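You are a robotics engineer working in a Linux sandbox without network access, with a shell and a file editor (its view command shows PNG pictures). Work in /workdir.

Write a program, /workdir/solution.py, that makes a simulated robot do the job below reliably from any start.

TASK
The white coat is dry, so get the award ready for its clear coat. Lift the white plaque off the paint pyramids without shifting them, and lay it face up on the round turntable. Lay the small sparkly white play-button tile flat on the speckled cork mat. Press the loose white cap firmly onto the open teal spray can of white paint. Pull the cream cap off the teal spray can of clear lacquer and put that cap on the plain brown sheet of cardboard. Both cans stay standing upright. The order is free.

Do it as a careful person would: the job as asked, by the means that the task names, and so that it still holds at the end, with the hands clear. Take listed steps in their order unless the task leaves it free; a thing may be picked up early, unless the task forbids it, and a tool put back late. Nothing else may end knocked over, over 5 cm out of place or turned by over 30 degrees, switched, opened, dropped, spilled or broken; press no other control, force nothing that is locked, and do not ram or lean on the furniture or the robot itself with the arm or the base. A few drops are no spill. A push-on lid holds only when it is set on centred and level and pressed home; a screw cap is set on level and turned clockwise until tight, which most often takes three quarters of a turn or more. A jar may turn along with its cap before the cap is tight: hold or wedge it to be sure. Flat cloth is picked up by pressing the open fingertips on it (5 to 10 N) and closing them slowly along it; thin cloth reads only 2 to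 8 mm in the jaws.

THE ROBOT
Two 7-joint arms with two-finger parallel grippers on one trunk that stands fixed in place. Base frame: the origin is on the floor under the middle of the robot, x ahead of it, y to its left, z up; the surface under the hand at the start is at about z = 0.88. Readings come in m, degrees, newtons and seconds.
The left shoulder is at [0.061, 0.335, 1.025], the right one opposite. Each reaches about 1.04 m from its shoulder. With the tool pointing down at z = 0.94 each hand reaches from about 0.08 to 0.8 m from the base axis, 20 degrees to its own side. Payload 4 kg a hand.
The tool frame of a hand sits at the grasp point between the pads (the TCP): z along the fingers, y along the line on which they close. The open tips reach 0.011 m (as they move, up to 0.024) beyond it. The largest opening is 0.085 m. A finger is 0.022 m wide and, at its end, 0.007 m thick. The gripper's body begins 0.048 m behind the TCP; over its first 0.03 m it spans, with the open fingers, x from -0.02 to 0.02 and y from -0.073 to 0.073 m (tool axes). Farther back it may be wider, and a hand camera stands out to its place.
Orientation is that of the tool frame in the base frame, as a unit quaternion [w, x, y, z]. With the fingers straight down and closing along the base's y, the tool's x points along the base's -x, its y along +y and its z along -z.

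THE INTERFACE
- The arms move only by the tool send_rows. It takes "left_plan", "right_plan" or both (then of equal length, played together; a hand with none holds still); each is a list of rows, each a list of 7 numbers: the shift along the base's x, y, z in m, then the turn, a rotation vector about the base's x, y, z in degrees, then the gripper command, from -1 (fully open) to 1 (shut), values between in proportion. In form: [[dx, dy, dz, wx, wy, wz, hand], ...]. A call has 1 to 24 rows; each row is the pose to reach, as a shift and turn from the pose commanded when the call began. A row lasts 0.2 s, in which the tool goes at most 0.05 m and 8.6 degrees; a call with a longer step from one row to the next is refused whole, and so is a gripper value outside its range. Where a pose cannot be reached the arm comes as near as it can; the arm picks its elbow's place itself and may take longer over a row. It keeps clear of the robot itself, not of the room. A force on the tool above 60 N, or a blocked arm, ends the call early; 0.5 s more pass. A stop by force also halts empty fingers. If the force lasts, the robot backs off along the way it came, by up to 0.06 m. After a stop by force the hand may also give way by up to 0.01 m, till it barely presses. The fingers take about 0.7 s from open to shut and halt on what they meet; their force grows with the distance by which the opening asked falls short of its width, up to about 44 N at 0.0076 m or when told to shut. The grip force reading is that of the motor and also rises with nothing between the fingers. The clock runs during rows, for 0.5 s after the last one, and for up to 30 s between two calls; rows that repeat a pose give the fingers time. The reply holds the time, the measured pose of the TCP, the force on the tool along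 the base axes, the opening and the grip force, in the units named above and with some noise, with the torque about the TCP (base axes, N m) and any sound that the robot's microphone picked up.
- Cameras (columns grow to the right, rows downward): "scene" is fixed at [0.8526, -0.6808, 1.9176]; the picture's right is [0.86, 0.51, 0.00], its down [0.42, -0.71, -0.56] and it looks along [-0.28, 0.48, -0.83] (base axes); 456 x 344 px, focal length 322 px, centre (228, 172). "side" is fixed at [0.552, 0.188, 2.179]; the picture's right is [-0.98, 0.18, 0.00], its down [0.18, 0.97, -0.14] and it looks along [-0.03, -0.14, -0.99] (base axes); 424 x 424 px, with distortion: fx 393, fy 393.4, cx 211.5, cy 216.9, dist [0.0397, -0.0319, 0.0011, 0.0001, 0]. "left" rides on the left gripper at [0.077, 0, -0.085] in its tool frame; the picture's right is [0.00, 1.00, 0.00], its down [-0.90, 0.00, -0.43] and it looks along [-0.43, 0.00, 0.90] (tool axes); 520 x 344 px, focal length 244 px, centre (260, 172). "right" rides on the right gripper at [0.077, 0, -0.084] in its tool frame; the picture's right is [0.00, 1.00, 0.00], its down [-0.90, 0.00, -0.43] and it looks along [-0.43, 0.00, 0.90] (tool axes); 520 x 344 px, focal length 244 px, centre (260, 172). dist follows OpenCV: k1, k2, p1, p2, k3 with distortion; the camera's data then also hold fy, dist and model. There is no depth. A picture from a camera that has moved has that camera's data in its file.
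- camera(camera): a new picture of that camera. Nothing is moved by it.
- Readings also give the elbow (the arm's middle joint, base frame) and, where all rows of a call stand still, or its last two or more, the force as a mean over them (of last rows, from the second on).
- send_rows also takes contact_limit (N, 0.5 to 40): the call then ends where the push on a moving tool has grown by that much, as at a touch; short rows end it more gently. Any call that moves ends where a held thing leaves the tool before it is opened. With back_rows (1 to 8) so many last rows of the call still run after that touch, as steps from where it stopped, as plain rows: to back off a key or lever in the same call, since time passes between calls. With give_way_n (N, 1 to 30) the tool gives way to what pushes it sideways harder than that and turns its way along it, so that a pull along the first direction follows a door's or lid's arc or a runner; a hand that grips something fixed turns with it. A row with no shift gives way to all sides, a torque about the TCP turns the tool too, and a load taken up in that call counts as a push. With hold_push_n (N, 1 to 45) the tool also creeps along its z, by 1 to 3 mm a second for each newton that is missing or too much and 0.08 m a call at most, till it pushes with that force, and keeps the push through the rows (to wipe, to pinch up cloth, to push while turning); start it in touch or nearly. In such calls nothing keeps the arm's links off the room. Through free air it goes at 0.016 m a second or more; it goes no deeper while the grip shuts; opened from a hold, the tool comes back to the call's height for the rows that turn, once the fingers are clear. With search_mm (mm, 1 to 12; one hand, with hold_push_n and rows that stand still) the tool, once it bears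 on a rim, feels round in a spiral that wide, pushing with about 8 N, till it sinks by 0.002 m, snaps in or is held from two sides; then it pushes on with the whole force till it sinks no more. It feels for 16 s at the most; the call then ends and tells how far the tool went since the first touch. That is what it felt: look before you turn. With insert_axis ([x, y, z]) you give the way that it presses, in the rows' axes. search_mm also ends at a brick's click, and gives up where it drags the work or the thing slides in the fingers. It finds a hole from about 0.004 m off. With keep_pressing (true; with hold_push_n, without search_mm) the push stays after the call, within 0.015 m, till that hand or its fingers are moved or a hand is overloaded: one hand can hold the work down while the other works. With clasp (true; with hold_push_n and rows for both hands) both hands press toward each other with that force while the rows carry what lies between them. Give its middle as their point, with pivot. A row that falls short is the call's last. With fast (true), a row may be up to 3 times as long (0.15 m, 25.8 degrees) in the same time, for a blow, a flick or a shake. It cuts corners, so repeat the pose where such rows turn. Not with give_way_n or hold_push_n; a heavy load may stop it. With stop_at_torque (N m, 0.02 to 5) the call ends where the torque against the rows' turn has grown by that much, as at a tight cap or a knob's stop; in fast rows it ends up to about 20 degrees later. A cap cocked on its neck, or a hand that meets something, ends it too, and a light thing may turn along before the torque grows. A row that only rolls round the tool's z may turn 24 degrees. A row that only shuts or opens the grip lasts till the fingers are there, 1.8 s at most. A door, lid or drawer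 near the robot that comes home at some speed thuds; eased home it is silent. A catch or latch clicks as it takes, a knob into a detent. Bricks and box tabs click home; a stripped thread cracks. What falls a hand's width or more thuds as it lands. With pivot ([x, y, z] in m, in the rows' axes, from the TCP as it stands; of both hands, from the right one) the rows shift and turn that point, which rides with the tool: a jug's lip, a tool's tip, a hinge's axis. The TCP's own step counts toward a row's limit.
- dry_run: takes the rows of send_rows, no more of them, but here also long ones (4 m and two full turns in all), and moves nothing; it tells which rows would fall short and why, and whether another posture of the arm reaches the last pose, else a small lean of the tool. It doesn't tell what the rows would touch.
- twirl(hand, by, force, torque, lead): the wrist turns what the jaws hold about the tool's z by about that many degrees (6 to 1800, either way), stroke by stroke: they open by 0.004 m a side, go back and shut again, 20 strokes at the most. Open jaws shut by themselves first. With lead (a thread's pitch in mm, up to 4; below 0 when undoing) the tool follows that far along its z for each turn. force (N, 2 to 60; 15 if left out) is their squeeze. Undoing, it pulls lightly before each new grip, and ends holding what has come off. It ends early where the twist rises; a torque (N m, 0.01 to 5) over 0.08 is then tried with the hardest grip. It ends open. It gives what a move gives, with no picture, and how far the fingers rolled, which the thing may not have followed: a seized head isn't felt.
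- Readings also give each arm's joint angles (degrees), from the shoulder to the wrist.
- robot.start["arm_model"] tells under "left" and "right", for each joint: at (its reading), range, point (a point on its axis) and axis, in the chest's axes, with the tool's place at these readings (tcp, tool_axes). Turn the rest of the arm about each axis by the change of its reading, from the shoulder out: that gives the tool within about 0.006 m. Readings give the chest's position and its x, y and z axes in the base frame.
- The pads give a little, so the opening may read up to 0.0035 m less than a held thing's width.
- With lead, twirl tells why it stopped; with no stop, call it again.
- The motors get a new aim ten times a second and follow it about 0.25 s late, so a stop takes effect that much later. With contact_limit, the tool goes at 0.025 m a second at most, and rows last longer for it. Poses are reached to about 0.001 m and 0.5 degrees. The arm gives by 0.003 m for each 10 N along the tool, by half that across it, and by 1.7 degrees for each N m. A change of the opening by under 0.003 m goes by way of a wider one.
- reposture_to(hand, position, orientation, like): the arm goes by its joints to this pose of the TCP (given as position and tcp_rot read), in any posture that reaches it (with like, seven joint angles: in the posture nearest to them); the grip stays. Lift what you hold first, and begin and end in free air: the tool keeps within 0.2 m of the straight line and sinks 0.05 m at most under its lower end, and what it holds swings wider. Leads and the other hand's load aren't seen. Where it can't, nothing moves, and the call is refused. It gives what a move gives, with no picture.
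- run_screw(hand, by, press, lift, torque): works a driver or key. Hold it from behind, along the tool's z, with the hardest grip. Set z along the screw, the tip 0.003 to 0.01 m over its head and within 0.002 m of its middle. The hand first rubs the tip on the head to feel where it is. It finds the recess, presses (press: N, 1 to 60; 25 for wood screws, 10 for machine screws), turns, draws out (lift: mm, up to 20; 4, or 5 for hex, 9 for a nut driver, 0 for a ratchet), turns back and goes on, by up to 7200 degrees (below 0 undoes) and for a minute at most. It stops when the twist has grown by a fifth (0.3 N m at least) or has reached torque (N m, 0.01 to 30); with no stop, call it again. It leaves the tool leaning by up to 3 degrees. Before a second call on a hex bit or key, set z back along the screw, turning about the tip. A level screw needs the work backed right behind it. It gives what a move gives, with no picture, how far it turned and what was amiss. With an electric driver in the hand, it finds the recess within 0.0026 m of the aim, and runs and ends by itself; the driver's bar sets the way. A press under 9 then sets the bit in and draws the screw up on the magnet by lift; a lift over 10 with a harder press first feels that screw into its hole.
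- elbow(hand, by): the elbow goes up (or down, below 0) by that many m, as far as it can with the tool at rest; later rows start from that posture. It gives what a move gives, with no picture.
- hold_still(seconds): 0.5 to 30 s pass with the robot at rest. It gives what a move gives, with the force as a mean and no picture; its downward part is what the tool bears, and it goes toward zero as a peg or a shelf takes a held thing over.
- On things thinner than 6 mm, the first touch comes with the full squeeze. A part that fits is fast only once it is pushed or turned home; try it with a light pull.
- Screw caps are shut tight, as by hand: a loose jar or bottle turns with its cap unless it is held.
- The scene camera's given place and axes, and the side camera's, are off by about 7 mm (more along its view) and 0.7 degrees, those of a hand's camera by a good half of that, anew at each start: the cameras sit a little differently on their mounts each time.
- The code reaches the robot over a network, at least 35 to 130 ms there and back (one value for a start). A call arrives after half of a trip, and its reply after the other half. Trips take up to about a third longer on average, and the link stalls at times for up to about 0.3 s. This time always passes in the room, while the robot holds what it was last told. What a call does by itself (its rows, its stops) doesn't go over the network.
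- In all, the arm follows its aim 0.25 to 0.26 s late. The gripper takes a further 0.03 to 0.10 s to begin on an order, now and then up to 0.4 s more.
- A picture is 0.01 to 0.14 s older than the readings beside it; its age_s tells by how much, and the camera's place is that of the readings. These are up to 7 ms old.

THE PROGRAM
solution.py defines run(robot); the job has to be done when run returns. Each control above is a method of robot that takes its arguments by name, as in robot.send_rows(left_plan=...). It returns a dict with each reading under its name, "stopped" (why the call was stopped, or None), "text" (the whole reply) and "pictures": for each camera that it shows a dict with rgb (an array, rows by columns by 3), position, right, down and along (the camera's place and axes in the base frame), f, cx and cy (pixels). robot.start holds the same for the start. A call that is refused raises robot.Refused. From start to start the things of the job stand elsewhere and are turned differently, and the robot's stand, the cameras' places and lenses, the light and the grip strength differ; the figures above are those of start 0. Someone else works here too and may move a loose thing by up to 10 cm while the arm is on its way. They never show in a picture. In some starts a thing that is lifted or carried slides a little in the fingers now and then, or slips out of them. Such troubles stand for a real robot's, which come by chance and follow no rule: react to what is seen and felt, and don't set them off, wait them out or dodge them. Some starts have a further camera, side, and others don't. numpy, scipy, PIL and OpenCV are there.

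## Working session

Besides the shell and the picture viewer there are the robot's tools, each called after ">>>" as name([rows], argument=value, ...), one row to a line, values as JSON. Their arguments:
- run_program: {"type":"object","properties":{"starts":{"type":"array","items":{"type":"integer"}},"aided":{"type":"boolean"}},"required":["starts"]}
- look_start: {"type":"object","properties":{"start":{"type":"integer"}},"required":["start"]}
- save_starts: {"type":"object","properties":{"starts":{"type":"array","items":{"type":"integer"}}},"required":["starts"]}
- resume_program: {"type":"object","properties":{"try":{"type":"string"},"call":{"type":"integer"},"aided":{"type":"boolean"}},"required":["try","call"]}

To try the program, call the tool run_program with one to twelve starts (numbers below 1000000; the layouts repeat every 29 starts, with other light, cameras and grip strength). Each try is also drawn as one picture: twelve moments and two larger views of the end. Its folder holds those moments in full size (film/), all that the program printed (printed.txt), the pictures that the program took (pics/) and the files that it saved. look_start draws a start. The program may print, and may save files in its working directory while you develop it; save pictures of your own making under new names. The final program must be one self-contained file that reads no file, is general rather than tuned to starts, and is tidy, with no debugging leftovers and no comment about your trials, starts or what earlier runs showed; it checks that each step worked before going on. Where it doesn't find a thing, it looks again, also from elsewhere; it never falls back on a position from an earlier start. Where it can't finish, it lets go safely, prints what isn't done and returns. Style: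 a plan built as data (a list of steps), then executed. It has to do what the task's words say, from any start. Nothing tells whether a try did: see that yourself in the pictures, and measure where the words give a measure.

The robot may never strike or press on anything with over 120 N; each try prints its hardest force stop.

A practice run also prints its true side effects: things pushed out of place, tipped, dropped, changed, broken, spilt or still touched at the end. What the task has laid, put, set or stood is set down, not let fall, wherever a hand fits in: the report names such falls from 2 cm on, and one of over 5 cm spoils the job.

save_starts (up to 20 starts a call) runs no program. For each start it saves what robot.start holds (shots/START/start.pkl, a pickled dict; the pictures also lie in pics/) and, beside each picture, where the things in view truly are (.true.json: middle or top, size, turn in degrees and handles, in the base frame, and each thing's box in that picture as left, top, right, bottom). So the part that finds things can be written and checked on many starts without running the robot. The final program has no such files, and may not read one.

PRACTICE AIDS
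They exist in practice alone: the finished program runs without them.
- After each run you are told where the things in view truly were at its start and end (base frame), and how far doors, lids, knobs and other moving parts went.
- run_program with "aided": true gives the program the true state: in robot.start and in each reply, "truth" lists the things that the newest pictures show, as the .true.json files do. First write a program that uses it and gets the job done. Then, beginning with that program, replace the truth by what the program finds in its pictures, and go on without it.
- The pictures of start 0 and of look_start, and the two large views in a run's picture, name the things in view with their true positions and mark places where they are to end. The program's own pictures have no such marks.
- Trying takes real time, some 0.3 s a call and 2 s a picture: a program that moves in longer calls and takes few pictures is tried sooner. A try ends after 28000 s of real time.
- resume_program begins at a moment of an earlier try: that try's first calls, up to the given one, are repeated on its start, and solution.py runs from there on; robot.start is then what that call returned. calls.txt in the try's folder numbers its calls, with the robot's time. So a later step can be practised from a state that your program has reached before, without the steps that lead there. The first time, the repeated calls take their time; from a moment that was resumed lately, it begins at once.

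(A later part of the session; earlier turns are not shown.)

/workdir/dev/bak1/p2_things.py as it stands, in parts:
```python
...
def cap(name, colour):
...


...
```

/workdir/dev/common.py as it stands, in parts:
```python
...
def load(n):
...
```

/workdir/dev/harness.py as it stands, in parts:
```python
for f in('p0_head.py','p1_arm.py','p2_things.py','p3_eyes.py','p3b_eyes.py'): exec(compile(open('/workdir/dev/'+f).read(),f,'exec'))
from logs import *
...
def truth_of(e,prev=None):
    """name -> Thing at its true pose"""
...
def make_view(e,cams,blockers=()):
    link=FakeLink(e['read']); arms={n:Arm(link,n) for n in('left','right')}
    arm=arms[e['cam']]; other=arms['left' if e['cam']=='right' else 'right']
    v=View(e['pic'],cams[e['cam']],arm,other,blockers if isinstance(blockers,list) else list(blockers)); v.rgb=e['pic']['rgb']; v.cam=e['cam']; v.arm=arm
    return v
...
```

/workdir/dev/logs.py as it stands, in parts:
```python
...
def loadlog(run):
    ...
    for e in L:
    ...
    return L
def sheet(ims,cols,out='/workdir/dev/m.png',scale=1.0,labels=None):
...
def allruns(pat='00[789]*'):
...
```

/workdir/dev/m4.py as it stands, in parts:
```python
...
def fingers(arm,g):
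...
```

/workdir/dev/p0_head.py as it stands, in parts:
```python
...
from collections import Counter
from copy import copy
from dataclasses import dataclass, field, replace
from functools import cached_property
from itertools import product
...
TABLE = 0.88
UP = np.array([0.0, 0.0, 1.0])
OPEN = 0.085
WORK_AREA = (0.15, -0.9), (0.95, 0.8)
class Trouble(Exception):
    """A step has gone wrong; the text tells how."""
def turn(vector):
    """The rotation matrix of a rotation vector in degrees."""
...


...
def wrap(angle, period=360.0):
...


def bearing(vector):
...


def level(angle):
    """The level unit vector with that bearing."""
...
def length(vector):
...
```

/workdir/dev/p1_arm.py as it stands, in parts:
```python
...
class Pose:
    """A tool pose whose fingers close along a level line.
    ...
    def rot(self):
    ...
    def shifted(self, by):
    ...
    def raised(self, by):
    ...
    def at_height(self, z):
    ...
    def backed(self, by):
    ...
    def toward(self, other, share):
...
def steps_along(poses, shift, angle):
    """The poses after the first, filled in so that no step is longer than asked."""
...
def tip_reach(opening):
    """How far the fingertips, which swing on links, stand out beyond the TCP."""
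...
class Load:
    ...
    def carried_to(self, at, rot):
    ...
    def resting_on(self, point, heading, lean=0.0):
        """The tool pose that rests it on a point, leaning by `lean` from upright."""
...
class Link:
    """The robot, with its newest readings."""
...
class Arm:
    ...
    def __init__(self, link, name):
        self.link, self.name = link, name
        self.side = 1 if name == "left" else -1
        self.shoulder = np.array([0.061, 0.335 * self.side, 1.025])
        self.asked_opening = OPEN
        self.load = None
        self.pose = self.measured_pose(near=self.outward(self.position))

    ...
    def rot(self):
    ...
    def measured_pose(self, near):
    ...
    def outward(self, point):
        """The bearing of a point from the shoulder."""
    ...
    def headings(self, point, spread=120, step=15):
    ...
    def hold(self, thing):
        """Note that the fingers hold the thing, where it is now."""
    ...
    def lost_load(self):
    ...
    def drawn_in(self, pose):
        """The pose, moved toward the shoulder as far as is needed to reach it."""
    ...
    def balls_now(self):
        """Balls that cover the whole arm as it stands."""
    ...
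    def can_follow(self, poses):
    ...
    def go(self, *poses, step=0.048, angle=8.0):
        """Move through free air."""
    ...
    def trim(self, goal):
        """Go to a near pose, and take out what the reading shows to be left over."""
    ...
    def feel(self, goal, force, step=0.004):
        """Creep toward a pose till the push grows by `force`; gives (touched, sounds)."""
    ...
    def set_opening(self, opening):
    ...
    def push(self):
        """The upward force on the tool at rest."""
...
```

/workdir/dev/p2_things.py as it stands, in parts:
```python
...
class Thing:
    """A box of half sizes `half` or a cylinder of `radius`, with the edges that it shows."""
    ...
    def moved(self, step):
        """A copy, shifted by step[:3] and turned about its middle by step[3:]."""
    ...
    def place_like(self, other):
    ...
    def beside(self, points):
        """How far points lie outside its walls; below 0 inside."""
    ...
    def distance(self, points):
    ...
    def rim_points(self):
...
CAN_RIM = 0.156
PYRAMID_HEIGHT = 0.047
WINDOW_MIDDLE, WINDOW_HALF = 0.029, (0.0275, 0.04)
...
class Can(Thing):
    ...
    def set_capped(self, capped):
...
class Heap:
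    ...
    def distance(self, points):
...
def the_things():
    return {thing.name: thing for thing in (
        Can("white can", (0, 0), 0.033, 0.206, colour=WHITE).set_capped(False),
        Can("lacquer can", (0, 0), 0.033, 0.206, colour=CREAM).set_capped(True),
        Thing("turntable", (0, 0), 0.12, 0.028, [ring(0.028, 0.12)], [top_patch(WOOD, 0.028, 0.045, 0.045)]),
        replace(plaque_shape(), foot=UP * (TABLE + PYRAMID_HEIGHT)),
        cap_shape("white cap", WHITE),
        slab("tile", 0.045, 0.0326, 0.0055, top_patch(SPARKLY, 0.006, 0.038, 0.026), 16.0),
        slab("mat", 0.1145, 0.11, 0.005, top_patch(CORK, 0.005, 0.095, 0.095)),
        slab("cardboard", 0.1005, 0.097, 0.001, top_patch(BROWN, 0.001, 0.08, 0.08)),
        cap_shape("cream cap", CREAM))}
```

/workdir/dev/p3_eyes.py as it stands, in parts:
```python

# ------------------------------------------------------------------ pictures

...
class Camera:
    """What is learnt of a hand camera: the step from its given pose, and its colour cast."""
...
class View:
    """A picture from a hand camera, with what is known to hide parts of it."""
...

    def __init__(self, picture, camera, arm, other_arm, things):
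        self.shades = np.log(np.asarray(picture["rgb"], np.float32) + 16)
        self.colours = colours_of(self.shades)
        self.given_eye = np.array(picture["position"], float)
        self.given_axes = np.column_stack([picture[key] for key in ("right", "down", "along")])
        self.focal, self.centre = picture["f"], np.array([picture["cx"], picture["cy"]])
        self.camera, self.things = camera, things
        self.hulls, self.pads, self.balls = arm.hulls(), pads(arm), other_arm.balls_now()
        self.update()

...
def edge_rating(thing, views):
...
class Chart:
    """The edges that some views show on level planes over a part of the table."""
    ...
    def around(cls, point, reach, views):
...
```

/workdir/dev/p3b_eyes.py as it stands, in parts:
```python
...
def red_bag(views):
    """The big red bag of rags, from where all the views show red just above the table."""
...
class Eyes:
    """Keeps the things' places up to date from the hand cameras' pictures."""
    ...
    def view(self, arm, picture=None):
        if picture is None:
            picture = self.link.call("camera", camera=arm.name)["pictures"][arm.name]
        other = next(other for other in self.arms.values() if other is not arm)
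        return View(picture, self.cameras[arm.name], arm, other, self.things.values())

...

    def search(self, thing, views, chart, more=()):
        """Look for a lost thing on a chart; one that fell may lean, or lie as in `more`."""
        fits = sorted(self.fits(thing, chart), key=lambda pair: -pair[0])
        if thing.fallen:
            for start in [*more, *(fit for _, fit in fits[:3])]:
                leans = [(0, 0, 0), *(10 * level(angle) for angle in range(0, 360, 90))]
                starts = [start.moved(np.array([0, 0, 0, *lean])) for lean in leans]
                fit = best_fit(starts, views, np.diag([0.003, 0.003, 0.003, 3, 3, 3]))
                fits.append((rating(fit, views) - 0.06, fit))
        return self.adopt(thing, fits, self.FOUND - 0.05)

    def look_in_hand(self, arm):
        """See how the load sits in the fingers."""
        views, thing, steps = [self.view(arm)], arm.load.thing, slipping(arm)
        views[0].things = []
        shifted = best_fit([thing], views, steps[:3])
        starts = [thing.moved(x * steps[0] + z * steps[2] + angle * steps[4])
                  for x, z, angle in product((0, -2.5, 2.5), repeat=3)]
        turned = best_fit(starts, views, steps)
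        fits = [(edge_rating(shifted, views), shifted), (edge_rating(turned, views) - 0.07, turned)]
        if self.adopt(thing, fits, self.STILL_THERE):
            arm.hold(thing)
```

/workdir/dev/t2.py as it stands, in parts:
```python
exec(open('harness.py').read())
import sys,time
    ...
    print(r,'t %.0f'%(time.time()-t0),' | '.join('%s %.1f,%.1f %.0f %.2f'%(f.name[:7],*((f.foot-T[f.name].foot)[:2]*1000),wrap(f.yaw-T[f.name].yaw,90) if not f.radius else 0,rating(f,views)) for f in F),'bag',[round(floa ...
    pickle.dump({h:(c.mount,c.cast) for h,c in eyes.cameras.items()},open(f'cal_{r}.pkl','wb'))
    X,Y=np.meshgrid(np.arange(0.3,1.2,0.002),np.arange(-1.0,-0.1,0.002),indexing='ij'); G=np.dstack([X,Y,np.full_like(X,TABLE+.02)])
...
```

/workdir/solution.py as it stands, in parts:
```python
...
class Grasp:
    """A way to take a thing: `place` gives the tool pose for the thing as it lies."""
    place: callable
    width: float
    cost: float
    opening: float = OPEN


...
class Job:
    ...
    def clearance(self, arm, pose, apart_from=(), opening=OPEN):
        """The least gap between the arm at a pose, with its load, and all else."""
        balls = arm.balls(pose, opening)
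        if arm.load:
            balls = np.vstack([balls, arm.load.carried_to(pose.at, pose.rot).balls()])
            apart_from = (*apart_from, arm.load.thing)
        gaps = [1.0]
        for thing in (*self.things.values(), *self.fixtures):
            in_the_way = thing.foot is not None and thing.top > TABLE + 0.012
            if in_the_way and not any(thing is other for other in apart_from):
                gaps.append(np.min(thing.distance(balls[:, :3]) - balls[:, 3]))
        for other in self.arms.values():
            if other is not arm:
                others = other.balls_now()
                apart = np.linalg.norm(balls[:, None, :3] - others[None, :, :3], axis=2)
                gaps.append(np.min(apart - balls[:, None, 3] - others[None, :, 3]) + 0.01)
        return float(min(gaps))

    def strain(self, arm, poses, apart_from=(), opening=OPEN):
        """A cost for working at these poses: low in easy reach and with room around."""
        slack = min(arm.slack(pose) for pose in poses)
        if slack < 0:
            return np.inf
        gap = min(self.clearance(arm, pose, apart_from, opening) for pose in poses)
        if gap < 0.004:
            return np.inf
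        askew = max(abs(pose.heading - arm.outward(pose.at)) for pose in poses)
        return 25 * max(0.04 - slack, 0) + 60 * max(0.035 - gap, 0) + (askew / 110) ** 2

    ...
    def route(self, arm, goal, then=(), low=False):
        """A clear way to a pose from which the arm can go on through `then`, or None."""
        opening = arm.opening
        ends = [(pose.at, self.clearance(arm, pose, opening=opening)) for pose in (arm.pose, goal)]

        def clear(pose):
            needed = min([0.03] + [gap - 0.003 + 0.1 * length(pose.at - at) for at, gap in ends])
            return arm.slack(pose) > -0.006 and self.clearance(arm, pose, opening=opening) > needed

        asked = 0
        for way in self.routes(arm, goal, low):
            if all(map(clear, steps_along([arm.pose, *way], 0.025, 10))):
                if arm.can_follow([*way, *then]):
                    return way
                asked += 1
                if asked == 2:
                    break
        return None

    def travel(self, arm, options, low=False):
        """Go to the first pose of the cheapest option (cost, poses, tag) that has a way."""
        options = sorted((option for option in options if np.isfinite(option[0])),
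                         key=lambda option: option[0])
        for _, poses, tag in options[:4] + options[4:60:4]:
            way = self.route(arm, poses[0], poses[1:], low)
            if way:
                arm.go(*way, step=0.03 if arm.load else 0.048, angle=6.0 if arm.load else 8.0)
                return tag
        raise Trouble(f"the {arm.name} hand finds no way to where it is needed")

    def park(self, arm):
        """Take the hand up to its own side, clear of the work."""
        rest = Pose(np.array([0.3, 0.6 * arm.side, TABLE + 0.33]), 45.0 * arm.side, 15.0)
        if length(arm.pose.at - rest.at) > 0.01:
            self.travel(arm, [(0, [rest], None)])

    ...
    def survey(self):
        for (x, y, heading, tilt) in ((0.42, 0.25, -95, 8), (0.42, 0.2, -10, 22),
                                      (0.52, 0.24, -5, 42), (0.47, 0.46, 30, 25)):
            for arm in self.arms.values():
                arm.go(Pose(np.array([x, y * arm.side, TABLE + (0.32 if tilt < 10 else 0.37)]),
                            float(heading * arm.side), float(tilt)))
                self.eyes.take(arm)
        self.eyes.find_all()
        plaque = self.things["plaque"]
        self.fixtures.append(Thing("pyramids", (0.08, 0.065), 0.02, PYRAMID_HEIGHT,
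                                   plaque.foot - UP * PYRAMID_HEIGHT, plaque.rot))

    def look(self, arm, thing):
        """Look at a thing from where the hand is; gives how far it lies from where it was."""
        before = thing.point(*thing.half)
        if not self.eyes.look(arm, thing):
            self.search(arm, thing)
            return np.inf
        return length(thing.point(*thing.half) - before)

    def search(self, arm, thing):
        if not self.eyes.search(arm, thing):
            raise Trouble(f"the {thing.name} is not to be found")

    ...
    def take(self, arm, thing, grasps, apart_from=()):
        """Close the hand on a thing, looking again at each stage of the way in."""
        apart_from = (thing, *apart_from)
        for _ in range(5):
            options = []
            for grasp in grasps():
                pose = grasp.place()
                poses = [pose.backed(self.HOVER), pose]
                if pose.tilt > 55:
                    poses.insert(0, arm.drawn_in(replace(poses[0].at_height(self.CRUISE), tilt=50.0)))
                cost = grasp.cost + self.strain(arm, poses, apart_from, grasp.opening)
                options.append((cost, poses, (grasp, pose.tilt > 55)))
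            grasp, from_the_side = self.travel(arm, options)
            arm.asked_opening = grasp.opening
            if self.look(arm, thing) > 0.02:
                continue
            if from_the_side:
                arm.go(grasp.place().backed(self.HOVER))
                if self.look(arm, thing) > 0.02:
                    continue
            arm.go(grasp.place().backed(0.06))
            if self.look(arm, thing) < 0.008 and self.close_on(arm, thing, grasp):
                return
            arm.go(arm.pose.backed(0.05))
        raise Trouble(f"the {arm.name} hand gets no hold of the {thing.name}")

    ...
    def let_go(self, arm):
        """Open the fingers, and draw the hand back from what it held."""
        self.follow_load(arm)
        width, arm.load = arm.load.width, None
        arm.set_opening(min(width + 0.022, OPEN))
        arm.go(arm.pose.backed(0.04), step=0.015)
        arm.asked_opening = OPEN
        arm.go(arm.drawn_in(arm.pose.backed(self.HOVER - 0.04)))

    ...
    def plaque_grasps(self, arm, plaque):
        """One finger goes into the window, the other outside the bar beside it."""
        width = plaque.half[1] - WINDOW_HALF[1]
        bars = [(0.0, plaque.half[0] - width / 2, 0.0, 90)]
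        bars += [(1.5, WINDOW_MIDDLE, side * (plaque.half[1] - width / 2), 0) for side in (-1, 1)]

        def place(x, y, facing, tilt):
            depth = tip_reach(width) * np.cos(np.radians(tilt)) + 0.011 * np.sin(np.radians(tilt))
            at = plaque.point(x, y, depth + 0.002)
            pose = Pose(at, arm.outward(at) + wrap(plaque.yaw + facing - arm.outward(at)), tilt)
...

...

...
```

View /workdir/dev/m.png

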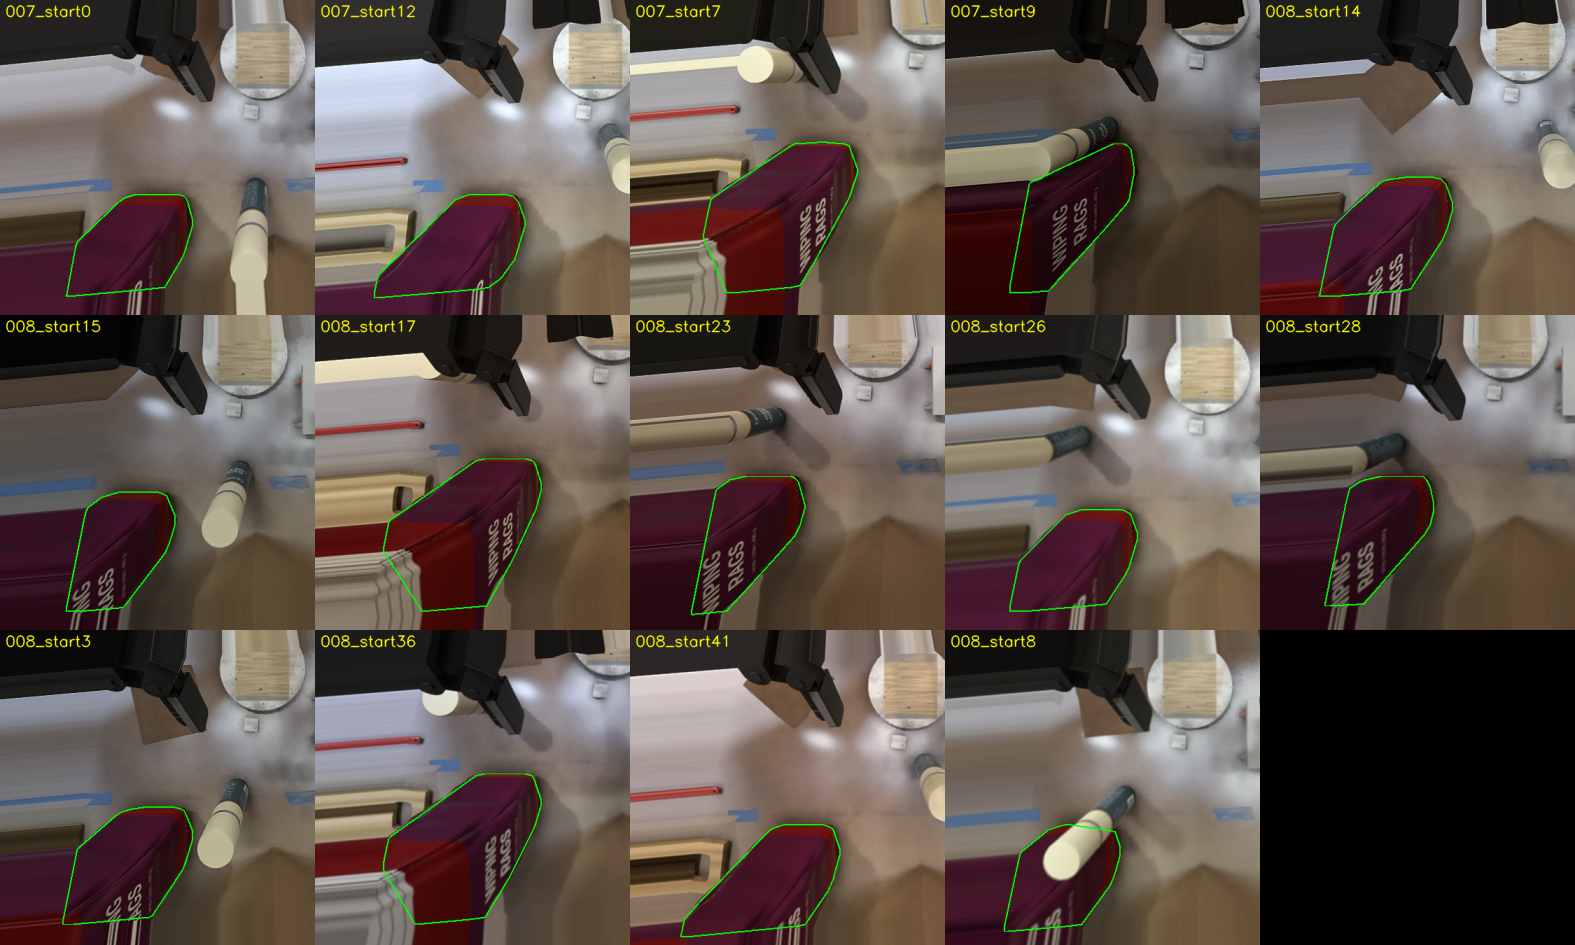

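```bash
cd /workdir/dev; cat > p4_job.py <<'E'


# ------------------------------------------------------------- finding a way

class Mover:
    """Takes the hands about without touching anything."""
    CRUISE = TABLE + 0.255

    def __init__(self, arms, things):
        self.arms, self.things = arms, things
        self.fixtures = []

    def obstacles(self):
        return [thing for thing in self.things.values() if thing.found] + self.fixtures

    def clearance(self, arm, pose, apart_from=(), opening=OPEN):
        """The least gap between the arm at a pose, with its load, and all else."""
        balls = arm.balls(pose, opening)
        if arm.load:
            rim = arm.load.carried_to(pose.at, pose.rot).rim_points()
            balls = np.vstack([balls, np.pad(rim, ((0, 0), (0, 1)))])
            apart_from = (*apart_from, arm.load.thing)
        gaps = [np.min(thing.distance(balls[:, :3]) - balls[:, 3]) for thing in self.obstacles()
                if thing not in apart_from and thing.top > TABLE + 0.012]
        others = arm.partner.balls_now()
        apart = np.linalg.norm(balls[:, None, :3] - others[None, :, :3], axis=2)
        return float(min([*gaps, np.min(apart - balls[:, None, 3] - others[None, :, 3]) + 0.01]))

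    def strain(self, arm, poses, apart_from=(), opening=OPEN):
        """A cost for working at these poses: low in easy reach and with room around."""
        slack = min(arm.slack(pose) for pose in poses)
        if slack < 0:
            return np.inf
        gap = min(self.clearance(arm, pose, apart_from, opening) for pose in poses)
        if gap < 0.004:
            return np.inf
        askew = max(abs(pose.heading - arm.outward(pose.at)) for pose in poses)
        return 25 * max(0.04 - slack, 0) + 60 * max(0.035 - gap, 0) + (askew / 110) ** 2

    def routes(self, arm, goal):
        """Ways to a pose, best first: low ones with a load, else over all that stands."""
        start = arm.pose
        if length((goal.at - start.at)[:2]) < 0.04 and abs(goal.heading - start.heading) < 15:
            yield [goal]
        across = np.cross(UP, level(bearing(goal.at - start.at)))
        low, high = sorted((start.at[2], goal.at[2]))
        heights = [max(high, self.CRUISE) + more for more in (0, 0.04, 0.08)]
        if arm.load:
            lower = {round(z + more, 2) for z, more in product((low, high), (0.005, 0.025, 0.055))}
            heights = sorted(z for z in lower if z < heights[0]) + heights
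        for z, bend, back in product(heights, (0, 0.06, -0.06, 0.12, -0.12, 0.18, -0.18), (0, 0.1)):
            out = start.backed(back)
            middle = out.toward(goal, 0.5).shifted(bend * across).at_height(z)
            for stretch in (0.1, 0.18) if z < high else (0.0,):
                leave, arrive = (self.leg(end, middle, stretch) for end in (out, goal))
                yield [out, *map(arm.drawn_in, [*leave, middle, *arrive[::-1]]), goal]

    @staticmethod
    def leg(end, middle, stretch):
        """From a route's end to the height of its middle: up at once, or down after a stretch."""
        if end.at[2] <= middle.at[2]:
            return [end.at_height(middle.at[2])]
        share = min(stretch / max(length((middle.at - end.at)[:2]), 1e-6), 1.0)
        return [end.toward(middle, share).at_height(z) for z in (end.at[2], middle.at[2])]

    def route(self, arm, goal, then=()):
        """A clear way to a pose from which the arm can go on through `then`, or None."""
        opening = arm.opening
        ends = [(pose.at, self.clearance(arm, pose, opening=opening)) for pose in (arm.pose, goal)]

        def clear(pose):
            needed = min([0.03] + [gap - 0.003 + 0.1 * length(pose.at - at) for at, gap in ends])
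            return arm.slack(pose) > -0.006 and self.clearance(arm, pose, opening=opening) > needed

        asked = 0
        for way in self.routes(arm, goal):
            if all(map(clear, way)) and all(map(clear, steps_along([arm.pose, *way], 0.025, 10))):
                if arm.can_follow([*way, *then]):
                    return way
                asked += 1
                if asked == 3:
                    break
        return None

    def travel(self, arm, options):
        """Go to the first pose of the cheapest option (cost, poses, tag) that has a way."""
        options = sorted((option for option in options if np.isfinite(option[0])),
                         key=lambda option: option[0])
        for _, poses, tag in options[:4] + options[4:60:4]:
            way = self.route(arm, poses[0], poses[1:])
            if way:
                arm.go(*way, step=0.03 if arm.load else 0.048, angle=6.0 if arm.load else 8.0)
                return tag
        raise Trouble(f"the {arm.name} hand finds no way to where it is needed")

    def park(self, arm):
        """Take the hand up to its own side, clear of the work."""
        rest = Pose(np.array([0.3, 0.6 * arm.side, TABLE + 0.33]), 45.0 * arm.side, 15.0)
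        if length(arm.pose.at - rest.at) > 0.01:
            self.travel(arm, [(0, [rest], None)])

    def overlook(self, arm, point, distance, tilt=25.0, aside=0.0):
        """Go to where the hand camera has a good view of a point."""
        options = []
        for off, lean in product((0, 25, -25, 50, -50), (0, 15, -15, 30)):
            pose = Pose(point, arm.outward(point) + aside + off, tilt + lean).backed(distance)
            options.append((self.strain(arm, [pose]) + abs(off) / 30 + abs(lean) / 20, [pose], None))
        self.travel(arm, options)


# ----------------------------------------------------------- handling things

@dataclass
class Grasp:
    """A way to take a thing: `place` gives the tool pose for the thing as it lies."""
    place: callable
    width: float
    cost: float
    opening: float = OPEN


class Handler:
    """Finds things, takes them, carries them and sets them down."""
    HOVER = 0.10
    SURVEYS = (((0.42, 0.25, 0.32, -95, 8), (0.42, 0.2, 0.37, -10, 22),
                (0.52, 0.24, 0.37, -5, 42), (0.47, 0.46, 0.37, 30, 25)),
               ((0.36, 0.42, 0.36, -30, 20), (0.5, 0.22, 0.35, -35, 35),
                (0.55, 0.4, 0.36, 10, 35), (0.36, 0.55, 0.36, 55, 20)))

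    def __init__(self, robot):
        self.link = Link(robot)
        self.arms = {name: Arm(self.link, name) for name in ("left", "right")}
        for arm, partner in zip(self.arms.values(), reversed(self.arms.values())):
            arm.partner = partner
        self.things = the_things()
        self.eyes = Eyes(self.link, self.arms, self.things)
        self.mover = Mover(self.arms, self.things)
        self.pyramids = None

    # Looking.

    def tour(self, stations, arms):
        """Views of the whole table from stations (x, y, height, heading, tilt) of the left hand."""
        views = []
        for (x, y, z, heading, tilt), arm in product(stations, arms):
            pose = Pose(np.array([x, y * arm.side, TABLE + z]), float(heading * arm.side), float(tilt))
            if arm.load:
                continue
            if arm.pose.at[2] > TABLE + 0.28:
                arm.go(pose)
            else:
                self.mover.travel(arm, [(0, [pose], None)])
            views.append(self.eyes.view(arm))
        return views

    def survey(self):
        wanted = [thing for thing in self.things.values() if thing.name != "cream cap"]
        views = [self.eyes.view(arm, self.link.robot.start["pictures"][arm.name]) for arm in self.arms.values()]
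        for stations in self.SURVEYS:
            views += self.tour(stations, self.arms.values())
            self.eyes.survey(views, wanted)
            if all(thing.found for thing in wanted):
                break
        self.mover.fixtures = red_bag(views)
        self.note_pyramids()

    def note_pyramids(self):
        plaque = self.things["plaque"]
        if self.pyramids is None and plaque.found:
            self.pyramids = Thing("pyramids", (0.08, 0.065), 0.02, PYRAMID_HEIGHT,
                                  foot=plaque.foot - UP * PYRAMID_HEIGHT, rot=plaque.rot)
            self.mover.fixtures.append(self.pyramids)

    def look(self, arm, thing):
        """Look at a thing from where the hand is; gives how far it lies from where it was."""
        before = thing.point(*thing.half)
        if self.eyes.look(arm, thing):
            return length(thing.point(*thing.half) - before)
        thing.found = False
        self.find(arm, thing)
        return np.inf

    def find(self, arm, thing):
        """Search for a thing whose place isn't known: near where it was, then everywhere."""
        if thing.found:
            return
        spot, views = thing.middle * (1, 1, 0) + UP * TABLE, []
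        for tilt, aside in ((15, -40), (40, 0), (15, 40)):
            with suppress(Trouble):
                self.mover.overlook(arm, spot, 0.3, tilt, aside)
                views.append(self.eyes.view(arm))
        if views and self.eyes.search(thing, Chart.around(spot, 0.25, views)):
            return
        for stations in self.SURVEYS:
            views += self.tour(stations, self.arms.values())
            if self.eyes.search(thing, Chart(views, *WORK_AREA)):
                return
        raise Trouble(f"the {thing.name} is not to be found")

    # Taking.

    def approach(self, arm, thing, grasps, apart_from=(), failed=()):
        """Bring the hand before a thing, looking again at each stage; gives the chosen grasp."""
        self.find(arm, thing)
        for _ in range(5):
            options = []
            for grasp in grasps():
                pose = grasp.place()
                poses = [pose.backed(self.HOVER), pose]
                if pose.tilt > 55:
                    poses.insert(0, arm.drawn_in(replace(poses[0].at_height(Mover.CRUISE), tilt=50.0)))
                cost = grasp.cost + self.mover.strain(arm, poses, (thing, *apart_from), grasp.opening)
                cost += sum(2 for other in failed
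                            if length(other.at - pose.at) < 0.01 and abs(other.heading - pose.heading) < 20)
                options.append((cost, poses, grasp))
            grasp = self.mover.travel(arm, options)
            arm.asked_opening = grasp.opening
            if self.look(arm, thing) > 0.02:
                continue
            if grasp.place().tilt > 55:
                arm.go(grasp.place().backed(self.HOVER))
                if self.look(arm, thing) > 0.02:
                    continue
            arm.go(grasp.place().backed(0.06))
            if self.look(arm, thing) < 0.008:
                return grasp
        raise Trouble(f"the {thing.name} is never quite where it was seen")

    def take(self, arm, thing, grasps, apart_from=()):
        failed = []
        for _ in range(3):
            grasp = self.approach(arm, thing, grasps, apart_from, failed)
            pose = grasp.place()
            arm.go(pose.backed(0.045))
            touched, _ = arm.feel(pose, 5.0, step=0.005)
            if not touched or length(arm.position - pose.at) < 0.005:
                arm.trim(arm.pose.raised(0.0005) if touched else pose)
                arm.set_opening(min(grasp.width + 0.004, arm.opening))
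                arm.set_opening(0.0)
                if abs(arm.opening - grasp.width) < 0.005:
                    arm.hold(thing)
                    return
                arm.set_opening(grasp.opening)
            failed.append(pose)
            arm.go(pose.backed(0.05), step=0.02)
            arm.go(arm.drawn_in(pose.backed(self.HOVER)))
        raise Trouble(f"the {arm.name} hand gets no hold of the {thing.name}")

    def lift(self, arm, by):
        arm.go(arm.pose.raised(by), step=0.008)
        self.eyes.look_in_hand(arm)

    # Setting down.

    def carry(self, arm, spots, above, headings, leans=(0.0,), apart_from=()):
        """Carry the load to `above` over one of the spots (cost, point); gives point and lean."""
        options = []
        for (cost, point), heading, lean in product(spots, headings, leans):
            pose = arm.load.resting_on(point, heading, lean)
            poses = [pose.raised(above), pose, pose.backed(0.07)]
            regrasp = [replace(pose, tilt=10 + lean / 2)] if lean else []
            if -46 < pose.tilt < (72 if pose.at[2] < TABLE + 0.06 else 100):
                cost += self.mover.strain(arm, poses[:2] + regrasp, apart_from) + abs(lean) / 30
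                cost += 0 if arm.slack(poses[2]) > 0 else np.inf
                options.append((cost + abs(heading - arm.pose.heading) / 70, poses, (point, lean)))
        chosen = self.mover.travel(arm, options)
        self.eyes.look_in_hand(arm)
        return chosen

    def set_down(self, arm, point, lean=0.0):
        """Lower the load till it rests at about that point, and let go."""
        pose = arm.load.resting_on(point, arm.pose.heading, lean)
        arm.go(pose.at_height(max(arm.pose.at[2], pose.at[2] + 0.008)), step=0.02, angle=4.0)
        arm.go(pose.at_height(min(arm.pose.at[2], pose.at[2] + 0.012)), step=0.02)
        touched, _ = arm.feel(pose.raised(-0.015), 5.0, step=0.002)
        thing = arm.load.thing
        if not touched:
            raise Trouble(f"the {thing.name} finds nothing to rest on")
        self.let_go(arm)
        thing.rot = turn(UP * thing.yaw) if lean == 0 else thing.rot
        thing.foot = thing.foot + UP * (point[2] - thing.bottom)
        thing.fallen = False

    def let_go(self, arm):
        """Open the fingers, and draw the hand back from what it held."""
        width, arm.load = arm.load.width, None
        arm.set_opening(min(width + 0.022, OPEN))
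        arm.go(arm.pose.backed(0.04), step=0.015)
        arm.asked_opening = OPEN
        arm.go(arm.drawn_in(arm.pose.backed(self.HOVER - 0.04)))

    def is_free(self, thing, point):
        """Whether the bare table has room for a thing there."""
        room = length(thing.half) + thing.radius + 0.015
        edge = self.things["turntable"].foot[0] - 0.14
        return point[0] > edge + room + 0.03 and all(
            other is thing or other.distance(point + UP * 0.001) > room for other in self.mover.obstacles())

    def put_aside(self, arm, leans=(0.0,)):
        """Set the load down on a free spot of the table, as nearly upright as it can be."""
        thing = arm.load.thing
        below = thing.middle * (1, 1, 0) + UP * TABLE
        points = [below + radius * level(angle) for radius in (0.0, 0.07, 0.14, 0.21)
                  for angle in range(0, 360, 45 if radius else 360)]
        spots = [(5 * length(point - below), point) for point in points if self.is_free(thing, point)]
        point, lean = self.carry(arm, spots, 0.03, arm.headings(below, 120, 30), leans)
        self.set_down(arm, point, lean)
        self.look(arm, thing)

    def empty_hand(self, arm):
        """Free a hand without letting anything fall."""
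        if arm.lost_load():
            thing, width, arm.load = arm.load.thing, arm.load.width, None
            thing.found, thing.fallen = False, True
            arm.go(arm.drawn_in(arm.pose.backed(0.06)), step=0.02)
            arm.set_opening(OPEN)
        elif arm.load and arm.load.thing.bottom < TABLE + 0.003:
            self.let_go(arm)
        elif arm.load:
            try:
                self.put_aside(arm)
            except Trouble:
                if arm.load and not arm.lost_load():
                    arm.feel(arm.pose.raised(TABLE - arm.load.thing.bottom - 0.01), 5.0)
                    arm.load.thing.found, arm.load.thing.fallen = False, True
                    self.let_go(arm)
                self.empty_hand(arm)


# ------------------------------------------------------------------- the job

@dataclass(frozen=True)
class Step:
    """One part of the job: `do` carries it out, and `holds` tells whether it is done."""
    text: str
    do: callable
    holds: callable
    hand: str
    thing: str
    target: str


class Job(Handler):
    TRIES = 6
    HOLDING_REACH = 1.005

    # Grasps.

    @staticmethod
    def plaque_grasps(arm, plaque):
        """One finger goes into the window, the other outside the bar beside it."""
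        width = plaque.half[1] - WINDOW_HALF[1]
        bars = [(0.0, plaque.half[0] - width / 2, 0.0, 90)]
        bars += [(1.5, WINDOW_MIDDLE, side * (plaque.half[1] - width / 2), 0) for side in (-1, 1)]

        def place(x, y, facing, tilt):
            depth = tip_reach(width) * np.cos(np.radians(tilt)) + 0.011 * np.sin(np.radians(tilt))
            at = plaque.point(x, y, depth + 0.002)
            pose = Pose(at, arm.outward(at) + wrap(plaque.yaw + facing - arm.outward(at)), tilt)
            return pose.shifted(-0.012 * np.sin(np.radians(tilt)) * level(pose.heading))

        return [Grasp(partial(place, x, y, facing + flip, tilt), width, cost + tilt / 30, width + 0.024)
                for (cost, x, y, facing), flip, tilt in product(bars, (0, 180), (0, 8, 16, 24))]

    def tile_grasps(self, arm, tile):
        """Across the tile, with the fingertips just off whatever it lies on."""
        width = 2 * tile.half[1]

        def place(x, flip, tilt):
            depth = tip_reach(width) * np.cos(np.radians(tilt)) + 0.011 * np.sin(np.radians(tilt))
            at = tile.point(x, 0, depth + 0.0008)
            return Pose(at, arm.outward(at) + wrap(tile.yaw + flip - arm.outward(at)), tilt)

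        def blocked(x):
            tips = np.array([tile.point(x + along, side * 0.045, 0.002)
                             for along, side in product((-0.011, 0.011), (-1, 1))])
            return any(other.distance(tips).min() < 0.001 for other in self.eyes.others(tile))

        return [Grasp(partial(place, x, flip, tilt), width, 40 * abs(x) + tilt / 8 + 3 * blocked(x))
                for x, flip, tilt in product((0, -0.025, 0.025), (0, 180), (0, 10))]

    @staticmethod
    def round_grasps(arm, thing, height, tilts):
        """Across a standing cap or can, from any side; `tilts` holds pairs of cost and tilt."""
        def place(heading, tilt):
            return Pose(thing.middle + UP * (height - thing.height / 2), heading, tilt)

        return [Grasp(partial(place, heading, tilt), 2 * thing.radius, cost)
                for (cost, tilt), heading in product(tilts, arm.headings(thing.foot))]

    def can_grasps(self, arm, can):
        return self.round_grasps(arm, can, 0.088, [(0.0, 78.0), (0.3, 72.0), (0.3, 84.0)])

    def righting_grasps(self, arm, cap):
        """Grasps of a cap that lies on its side or top, from which the hand can turn it further up."""
        if cap.lean > 135:
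            return self.round_grasps(arm, cap, 0.028, [(0, 50.0), (0.2, 60.0), (0.2, -42.0), (0.4, -30.0)])

        def place(flip, tilt):
            heading = bearing(cap.rot[:, 2]) + flip
            return Pose(cap.middle, arm.outward(cap.foot) + wrap(heading - arm.outward(cap.foot)), tilt)

        ways = [(0, 180, 50), (0.2, 180, 60), (0.2, 0, -42), (0.4, 0, -30)]
        ways += [(4, flip, tilt) for flip, tilt in product((0, 180), (0, 20, 40))]
        return [Grasp(partial(place, flip, tilt), 2 * cap.radius, cost) for cost, flip, tilt in ways]

    # Parts of steps.

    def stand_up(self, arm, cap):
        """Turn a fallen cap, a quarter turn at a time, till it stands."""
        for _ in range(4):
            if cap.lean < 45:
                return
            self.take(arm, cap, lambda: self.righting_grasps(arm, cap))
            self.lift(arm, 0.03)
            self.put_aside(arm, (0.0, 90.0, -90.0))
        raise Trouble(f"the {cap.name} cannot be stood up")

    def is_open_on_top(self, arm, cap):
        """Feel for the lid of a standing cap with the shut fingers."""
        tilts = [(tilt / 20, tilt) for tilt in (0.0, 12.0, 24.0)]
        grasp = self.approach(arm, cap, lambda: self.round_grasps(arm, cap, cap.height + 0.014, tilts))
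        arm.set_opening(0.0)
        arm.go(grasp.place().raised(0.022), step=0.02)
        touched, _ = arm.feel(grasp.place(), 3.0, step=0.002)
        arm.go(grasp.place().raised(0.06), step=0.02)
        arm.set_opening(OPEN)
        return not touched

    def lay(self, arm, target, spread, headings):
        """Set the load down on the target, and see that it lies there."""
        thing = arm.load.thing
        for _ in range(4):
            offsets = product({-spread, 0, spread}, repeat=2)
            spots = [(20 * np.hypot(x, y), target.point(x, y, target.height)) for x, y in offsets]
            point, _ = self.carry(arm, spots, 0.03, headings, apart_from=(target, self.pyramids))
            before = target.foot
            self.look(arm, target)
            if length(target.foot - before) < 0.015 and length((thing.middle - point)[:2]) < 0.03:
                self.set_down(arm, point + target.foot - before)
                self.look(arm, thing)
                return
        raise Trouble(f"the {thing.name} cannot be brought to the {target.name}")

    def shift_can(self, arm, can, spots):
        """Carry a can, just clear of the table and turned as it was, to one of `spots()`."""
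        def grasps():
            point = min(spots(), key=lambda spot: spot[0], default=(0, can.foot))[1]
            for grasp in self.can_grasps(arm, can):
                there = grasp.place().shifted(point - can.foot)
                poses = [there, there.backed(self.HOVER)]
                yield replace(grasp, cost=grasp.cost + self.mover.strain(arm, poses, (can,)))

        self.take(arm, can, grasps)
        if can.home is None:
            can.home = can.foot
        choice = spots()
        self.lift(arm, 0.008)
        self.set_down(arm, *self.carry(arm, choice, 0.008, [arm.pose.heading]))
        self.look(arm, can)

    def is_fast(self, arm):
        """Whether the can comes along when its cap is lifted a little."""
        pose = arm.pose
        arm.go(pose.raised(0.005), step=0.002)
        fast = arm.push() < -2.0
        arm.go(pose.raised(0.001), step=0.002)
        return fast

    # The steps.

    def press_cap_on(self, arm, cap, can):
        grip, above = 0.036, 0.06

        def grasps():
            over = [Pose(can.point(z=CAN_RIM + above + grip), arm.outward(can.foot), float(tilt))
                    for tilt in range(8, 57, 8)]
            tilts = [(pose.tilt / 40 + 25 * max(0.06 - arm.slack(pose), 0), pose.tilt)
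                     for pose in over if arm.slack(pose) > 0]
            return self.round_grasps(arm, cap, grip, tilts)

        self.find(arm, can)
        if not arm.load:
            self.find(arm, cap)
            if cap.fallen and cap.bottom < TABLE + 0.1 or cap.lean > 45:
                self.stand_up(arm, cap)
                if self.is_open_on_top(arm, cap):
                    cap.place_like(cap.moved(np.array([0, 0, 0, 0, 180, 0])))
                    self.stand_up(arm, cap)
            on_can = can.distance(cap.middle) < 0
            self.take(arm, cap, grasps, (can,) if on_can else ())
            if on_can and self.is_fast(arm):
                return self.leave_cap_on(arm, cap, can)
            self.lift(arm, above if on_can else 0.03)
        for _ in range(4):
            aside = 0.05 + 0.0014 * arm.pose.tilt
            self.mover.travel(arm, [
                (self.mover.strain(arm, [pose.shifted(-aside * level(pose.heading)).raised(above),
                                         pose.raised(above), pose], (can,))
                 + abs(pose.heading - arm.pose.heading) / 70,
                 [pose.shifted(-aside * level(pose.heading)).raised(above), pose.raised(above), pose], None)
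                for pose in (arm.load.resting_on(can.point(z=CAN_RIM), heading)
                             for heading in arm.headings(can.foot, 90))])
            self.eyes.look_in_hand(arm)
            if self.look(arm, can) < 0.02:
                break
        else:
            raise Trouble(f"the {cap.name} cannot be brought to the {can.name}")
        for height in (above, 0.03):
            arm.go(arm.load.resting_on(can.point(z=CAN_RIM), arm.pose.heading).raised(height), step=0.015)
            self.eyes.look_in_hand(arm)
        seat = arm.load.resting_on(can.point(z=CAN_RIM), arm.pose.heading)
        arm.trim(seat.raised(0.02))
        _, sounds = arm.feel(seat.raised(-0.022), 22.0, step=0.002)
        if "snap" in sounds or self.is_fast(arm):
            return self.leave_cap_on(arm, cap, can)
        self.lift(arm, above)
        self.put_aside(arm)
        raise Trouble(f"the {cap.name} does not snap on")

    def leave_cap_on(self, arm, cap, can):
        self.let_go(arm)
        cap.found, cap.fallen = False, False
        can.set_capped(True)
        self.look(arm, can)

    def lay_tile(self, arm, tile, mat):
        self.find(arm, mat)
        if not arm.load:
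            self.take(arm, tile, lambda: self.tile_grasps(arm, tile))
            self.lift(arm, 0.03)
        self.lay(arm, mat, 0.03, [arm.pose.heading, *arm.headings(mat.foot, 90, 30)])

    def lay_plaque(self, arm, plaque, turntable):
        self.find(arm, turntable)
        if not arm.load:
            self.find(arm, plaque)
            self.note_pyramids()
            self.take(arm, plaque, lambda: self.plaque_grasps(arm, plaque), (turntable, self.pyramids))
            self.lift(arm, 0.022)
        self.lay(arm, turntable, 0.0, [arm.pose.heading + off for off in range(-90, 91, 15)])

    def pull_cap_off(self, arm, cap, can):
        holder = arm.partner

        def within_reach():
            points = [holder.shoulder * (1, 1, 0) + UP * TABLE + reach * level(holder.outward(can.foot) + off)
                      for reach, off in product(self.HOLDING_REACH - np.array([0.02, 0.06]), range(-12, 13, 2))]
            return [(10 * length(point - can.foot), point) for point in points if self.is_free(can, point)]

        self.find(arm, can)
        if length((can.foot - holder.shoulder)[:2]) > self.HOLDING_REACH:
            self.shift_can(arm, can, within_reach)
        self.mover.park(arm)
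        self.take(holder, can, lambda: self.can_grasps(holder, can))
        tilts = [(abs(tilt - 30) / 30, float(tilt)) for tilt in (14, 22, 30, 38, 46)]
        self.take(arm, can, lambda: self.round_grasps(arm, can, CAN_RIM + 0.033, tilts))
        cap.foot, cap.rot, cap.found = can.point(z=CAN_RIM), np.eye(3), True
        can.set_capped(False)
        arm.hold(cap)
        arm.go(arm.pose.raised(0.024), step=0.003)
        arm.go(arm.drawn_in(arm.pose.raised(0.045)), step=0.012)
        self.eyes.look_in_hand(arm)
        self.let_go(holder)

    def lay_cap(self, arm, cap, sheet):
        self.find(arm, sheet)
        if not arm.load:
            self.find(arm, cap)
            self.stand_up(arm, cap)
            tilts = [(abs(tilt - 16) / 30, float(tilt)) for tilt in range(0, 65, 8)]
            self.take(arm, cap, lambda: self.round_grasps(arm, cap, 0.033, tilts))
            self.lift(arm, 0.03)
        self.lay(arm, sheet, 0.03, arm.headings(sheet.foot))

    def put_back(self, arm, can, _):
        self.shift_can(arm, can, lambda: [(0, can.home)])

    # What is to hold after them.

    def is_capped(self, _, can):
        return can.capped

    def is_uncapped(self, _, can):
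        return can.found and not can.capped

    def lies_on(self, thing, target):
        held = any(arm.load and arm.load.thing is thing for arm in self.arms.values())
        return (thing.found and target.found and not (thing.fallen or held) and thing.lean < 5
                and abs(thing.bottom - target.top) < 0.004
                and target.beside(thing.middle) < -min(thing.size, 0.09))

    def is_home(self, can, _):
        return can.found and (can.home is None or length(can.foot - can.home) < 0.02)

    # Working through the plan.

    def is_done(self, step):
        return step.holds(self, self.things[step.thing], self.things[step.target])

    def attempt(self, action, *arguments):
        try:
            action(*arguments)
        except Trouble as trouble:
            print(f"Trouble: {trouble}.")

    def carry_out(self, step):
        arm, thing = self.arms[step.hand], self.things[step.thing]
        if arm.partner.load:
            self.empty_hand(arm.partner)
        if arm.lost_load() or arm.load and (arm.load.thing is not thing or isinstance(thing, Can)):
            self.empty_hand(arm)
        self.mover.park(arm.partner)
        step.do(self, arm, thing, self.things[step.target])

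    def review(self, step):
        """Look once more at what a step has left."""
        arm = self.arms[step.hand]
        self.mover.park(arm.partner)
        for thing in {self.things[step.thing], self.things[step.target]}:
            if thing.found:
                self.mover.overlook(arm, thing.middle, 0.22)
                self.look(arm, thing)

    def work(self, plan, tries):
        """Do the first step that is open and ready, till there is none."""
        while True:
            open_steps = [step for step in plan if not self.is_done(step)]
            ready = [step for k, step in enumerate(open_steps) if tries[step] < self.TRIES
                     and not any(earlier.thing == step.thing for earlier in open_steps[:k])]
            if not ready:
                break
            tries[ready[0]] += 1
            self.attempt(self.carry_out, ready[0])
        for arm in self.arms.values():
            self.attempt(self.empty_hand, arm)

    def execute(self, plan):
        tries = Counter()
        self.attempt(self.survey)
        self.work(plan, tries)
        for step in plan:
            if step.holds in (Job.lies_on, Job.is_capped):
                self.attempt(self.review, step)
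        self.work(plan, tries)
        for arm in self.arms.values():
            self.attempt(self.mover.park, arm)
        for step in plan:
            print("Done:" if self.is_done(step) else "NOT DONE:", step.text)


PLAN = [
    Step("press the white cap onto the can of white paint",
         Job.press_cap_on, Job.is_capped, "left", "white cap", "white can"),
    Step("lay the tile on the cork mat",
         Job.lay_tile, Job.lies_on, "left", "tile", "mat"),
    Step("lay the plaque on the turntable",
         Job.lay_plaque, Job.lies_on, "right", "plaque", "turntable"),
    Step("pull the cream cap off the can of lacquer",
         Job.pull_cap_off, Job.is_uncapped, "right", "cream cap", "lacquer can"),
    Step("put the cream cap on the cardboard",
         Job.lay_cap, Job.lies_on, "right", "cream cap", "cardboard"),
    Step("leave the can of lacquer standing in its place",
         Job.put_back, Job.is_home, "right", "lacquer can", "lacquer can"),
]


def run(robot):
    Job(robot).execute(PLAN)
E
python3 - <<'E'
def sub(f,a,b,n=1):
    s=open(f).read(); assert a in s,(f,a); open(f,'w').write(s.replace(a,b) if n==0 else s.replace(a,b,n))
sub('p0_head.py','from copy import copy\n','from contextlib import suppress\nfrom copy import copy\n')
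sub('p0_head.py','import cached_property','import cached_property, partial')
sub('p1_arm.py','        self.load = None\n','        self.partner, self.load = None, None\n')
f='p3b_eyes.py'
sub(f,'''        other = next(other for other in self.arms.values() if other is not arm)
        return View(picture, self.cameras[arm.name], arm, other, self.things.values())''','''        return View(picture, self.cameras[arm.name], arm, self.things.values())''')
sub(f,'''    def search(self, thing, views, chart, more=()):
        """Look for a lost thing on a chart; one that fell may lean, or lie as in `more`."""
        fits = sorted(self.fits(thing, chart), key=lambda pair: -pair[0])
        if thing.fallen:
            for start in [*more, *(fit for _, fit in fits[:3])]:
''','''    def search(self, thing, chart):
        """Look for a lost thing on a chart.  One that fell may lean, and a cap may be on its can."""
        views, fits = chart.views, sorted(self.fits(thing, chart), key=lambda pair: -pair[0])
        seats = [replace(thing, foot=can.point(z=CAN_RIM), rot=np.eye(3)) for can in self.others(thing)
                 if CAN_OF.get(thing.name) == can.name]
        if thing.fallen:
            for start in [*seats, *(fit for _, fit in fits[:3])]:
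''')
sub('p2_things.py','PYRAMID_HEIGHT = 0.047','CAN_OF = {"white cap": "white can", "cream cap": "lacquer can"}\nPYRAMID_HEIGHT = 0.047')
f='p3_eyes.py'
sub(f,'camera, arm, other_arm, things):','camera, arm, things):')
sub(f,'other_arm.balls_now()','arm.partner.balls_now()')
sub('harness.py',"v=View(e['pic'],cams[e['cam']],arm,other,","arm.partner=other; v=View(e['pic'],cams[e['cam']],arm,")
sub('p4_job.py','''            self.find(arm, cap)
            self.stand_up(arm, cap)
            tilts =''','''            self.find(arm, cap)
            can = self.things[CAN_OF[cap.name]]
            if can.distance(cap.middle) < 0:
                cap.found = False
                can.set_capped(True)
                raise Trouble(f"the {cap.name} is still on its can")
            self.stand_up(arm, cap)
            tilts =''')
E
cat > p9_log.py <<'E'

# ---- development logging
import pickle, sys, traceback, time
_LOG=[]; _TXT=open('trace.txt','w'); _TRUE={}
_NAMES={'painted plaque':'plaque','turntable plate':'turntable','opal play button':'tile','cork mat':'mat','white paint spray can':'white can','lacquer spray can':'lacquer can','cardboard scrap':'cardboard'}
_call=Link.call
def _who():
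    who=[]; f=sys._getframe(2); tag=None
    while f and len(who)<6:
        if f.f_code.co_name not in('send','run','_run','<genexpr>','<lambda>','<listcomp>','view','attempt','work','execute','carry_out','_w') and f.f_code.co_filename==_logged.__code__.co_filename:
            who.append(f.f_code.co_name)
            if tag is None and f.f_code.co_name in('look','find'): tag=f.f_locals['thing'].name
            if tag is None and f.f_code.co_name=='look_in_hand': tag=f.f_locals['arm'].load.thing.name
        f=f.f_back
    return '<'.join(who),tag
def _note(truth):
    mv=''
    for t in truth or []:
        k=_NAMES.get(t['name'])
        if t['name']=='spray can cap' and t['centre'][1]>-0.9: k='white cap' if t['centre'][1]>-0.09 else 'cream cap'
        if t['name']=='paint pyramid' or not k or 'centre' not in t: continue
        old=_TRUE.get(k); _TRUE[k]=t
        if old and length(np.subtract(old['centre'],t['centre']))>0.0025: mv+=f" [{k} {old['centre']}->{t['centre']} yaw {t.get('yaw')} tilt {t.get('tilt')}]"
    return mv
def _logged(self,control,**a):
    who,tag=_who()
    r=_call(self,control,**a); R=self.readings
    if control=='camera':
        p=dict(r['pictures'][a['camera']]); p['png']=cv2.imencode('.png',p.pop('rgb')[...,::-1])[1]
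        _LOG.append(dict(cam=a['camera'],pic=p,truth=r.get('truth'),read={k:v for k,v in R.items() if k not in('pictures','truth','text')},who=who,tag=tag,
            belief={n:(t.foot,t.rot,t.found,t.fallen,getattr(t,'capped',None)) for n,t in _JOB[0].things.items()},cams={h:(c.mount.copy(),c.cast.copy()) for h,c in _JOB[0].eyes.cameras.items()}))
        print(f"#{len(_LOG)-1} camera {a['camera']} {who} {tag}{_note(r.get('truth'))}",file=_TXT)
    elif control=='dry_run':
        if 'short' in r['text']: print('   dry',who,r['text'][:200],file=_TXT)
    else:
        for h in ('left','right'):
            if f'{h}_plan' in a or a.get('hand')==h or control=='hold_still':
                n=len(a.get(f'{h}_plan',[])); ps=_JOB[0].arms[h].measured_pose(_JOB[0].arms[h].pose.heading)
                print(f"{R['time']:6.1f} {h[0].upper()} {who} n{n} p{R[h+'_position']} h{ps.heading:.0f} t{ps.tilt:.0f} F{R[h+'_force']} op{R[h+'_opening']} J{[int(j) for j in R[h+'_joint angles']]} {r.get('heard') or ''} {(r['stopped'] or '')[:100]}",file=_TXT)
    _TXT.flush()
    return r
Link.call=_logged
def _state(t):
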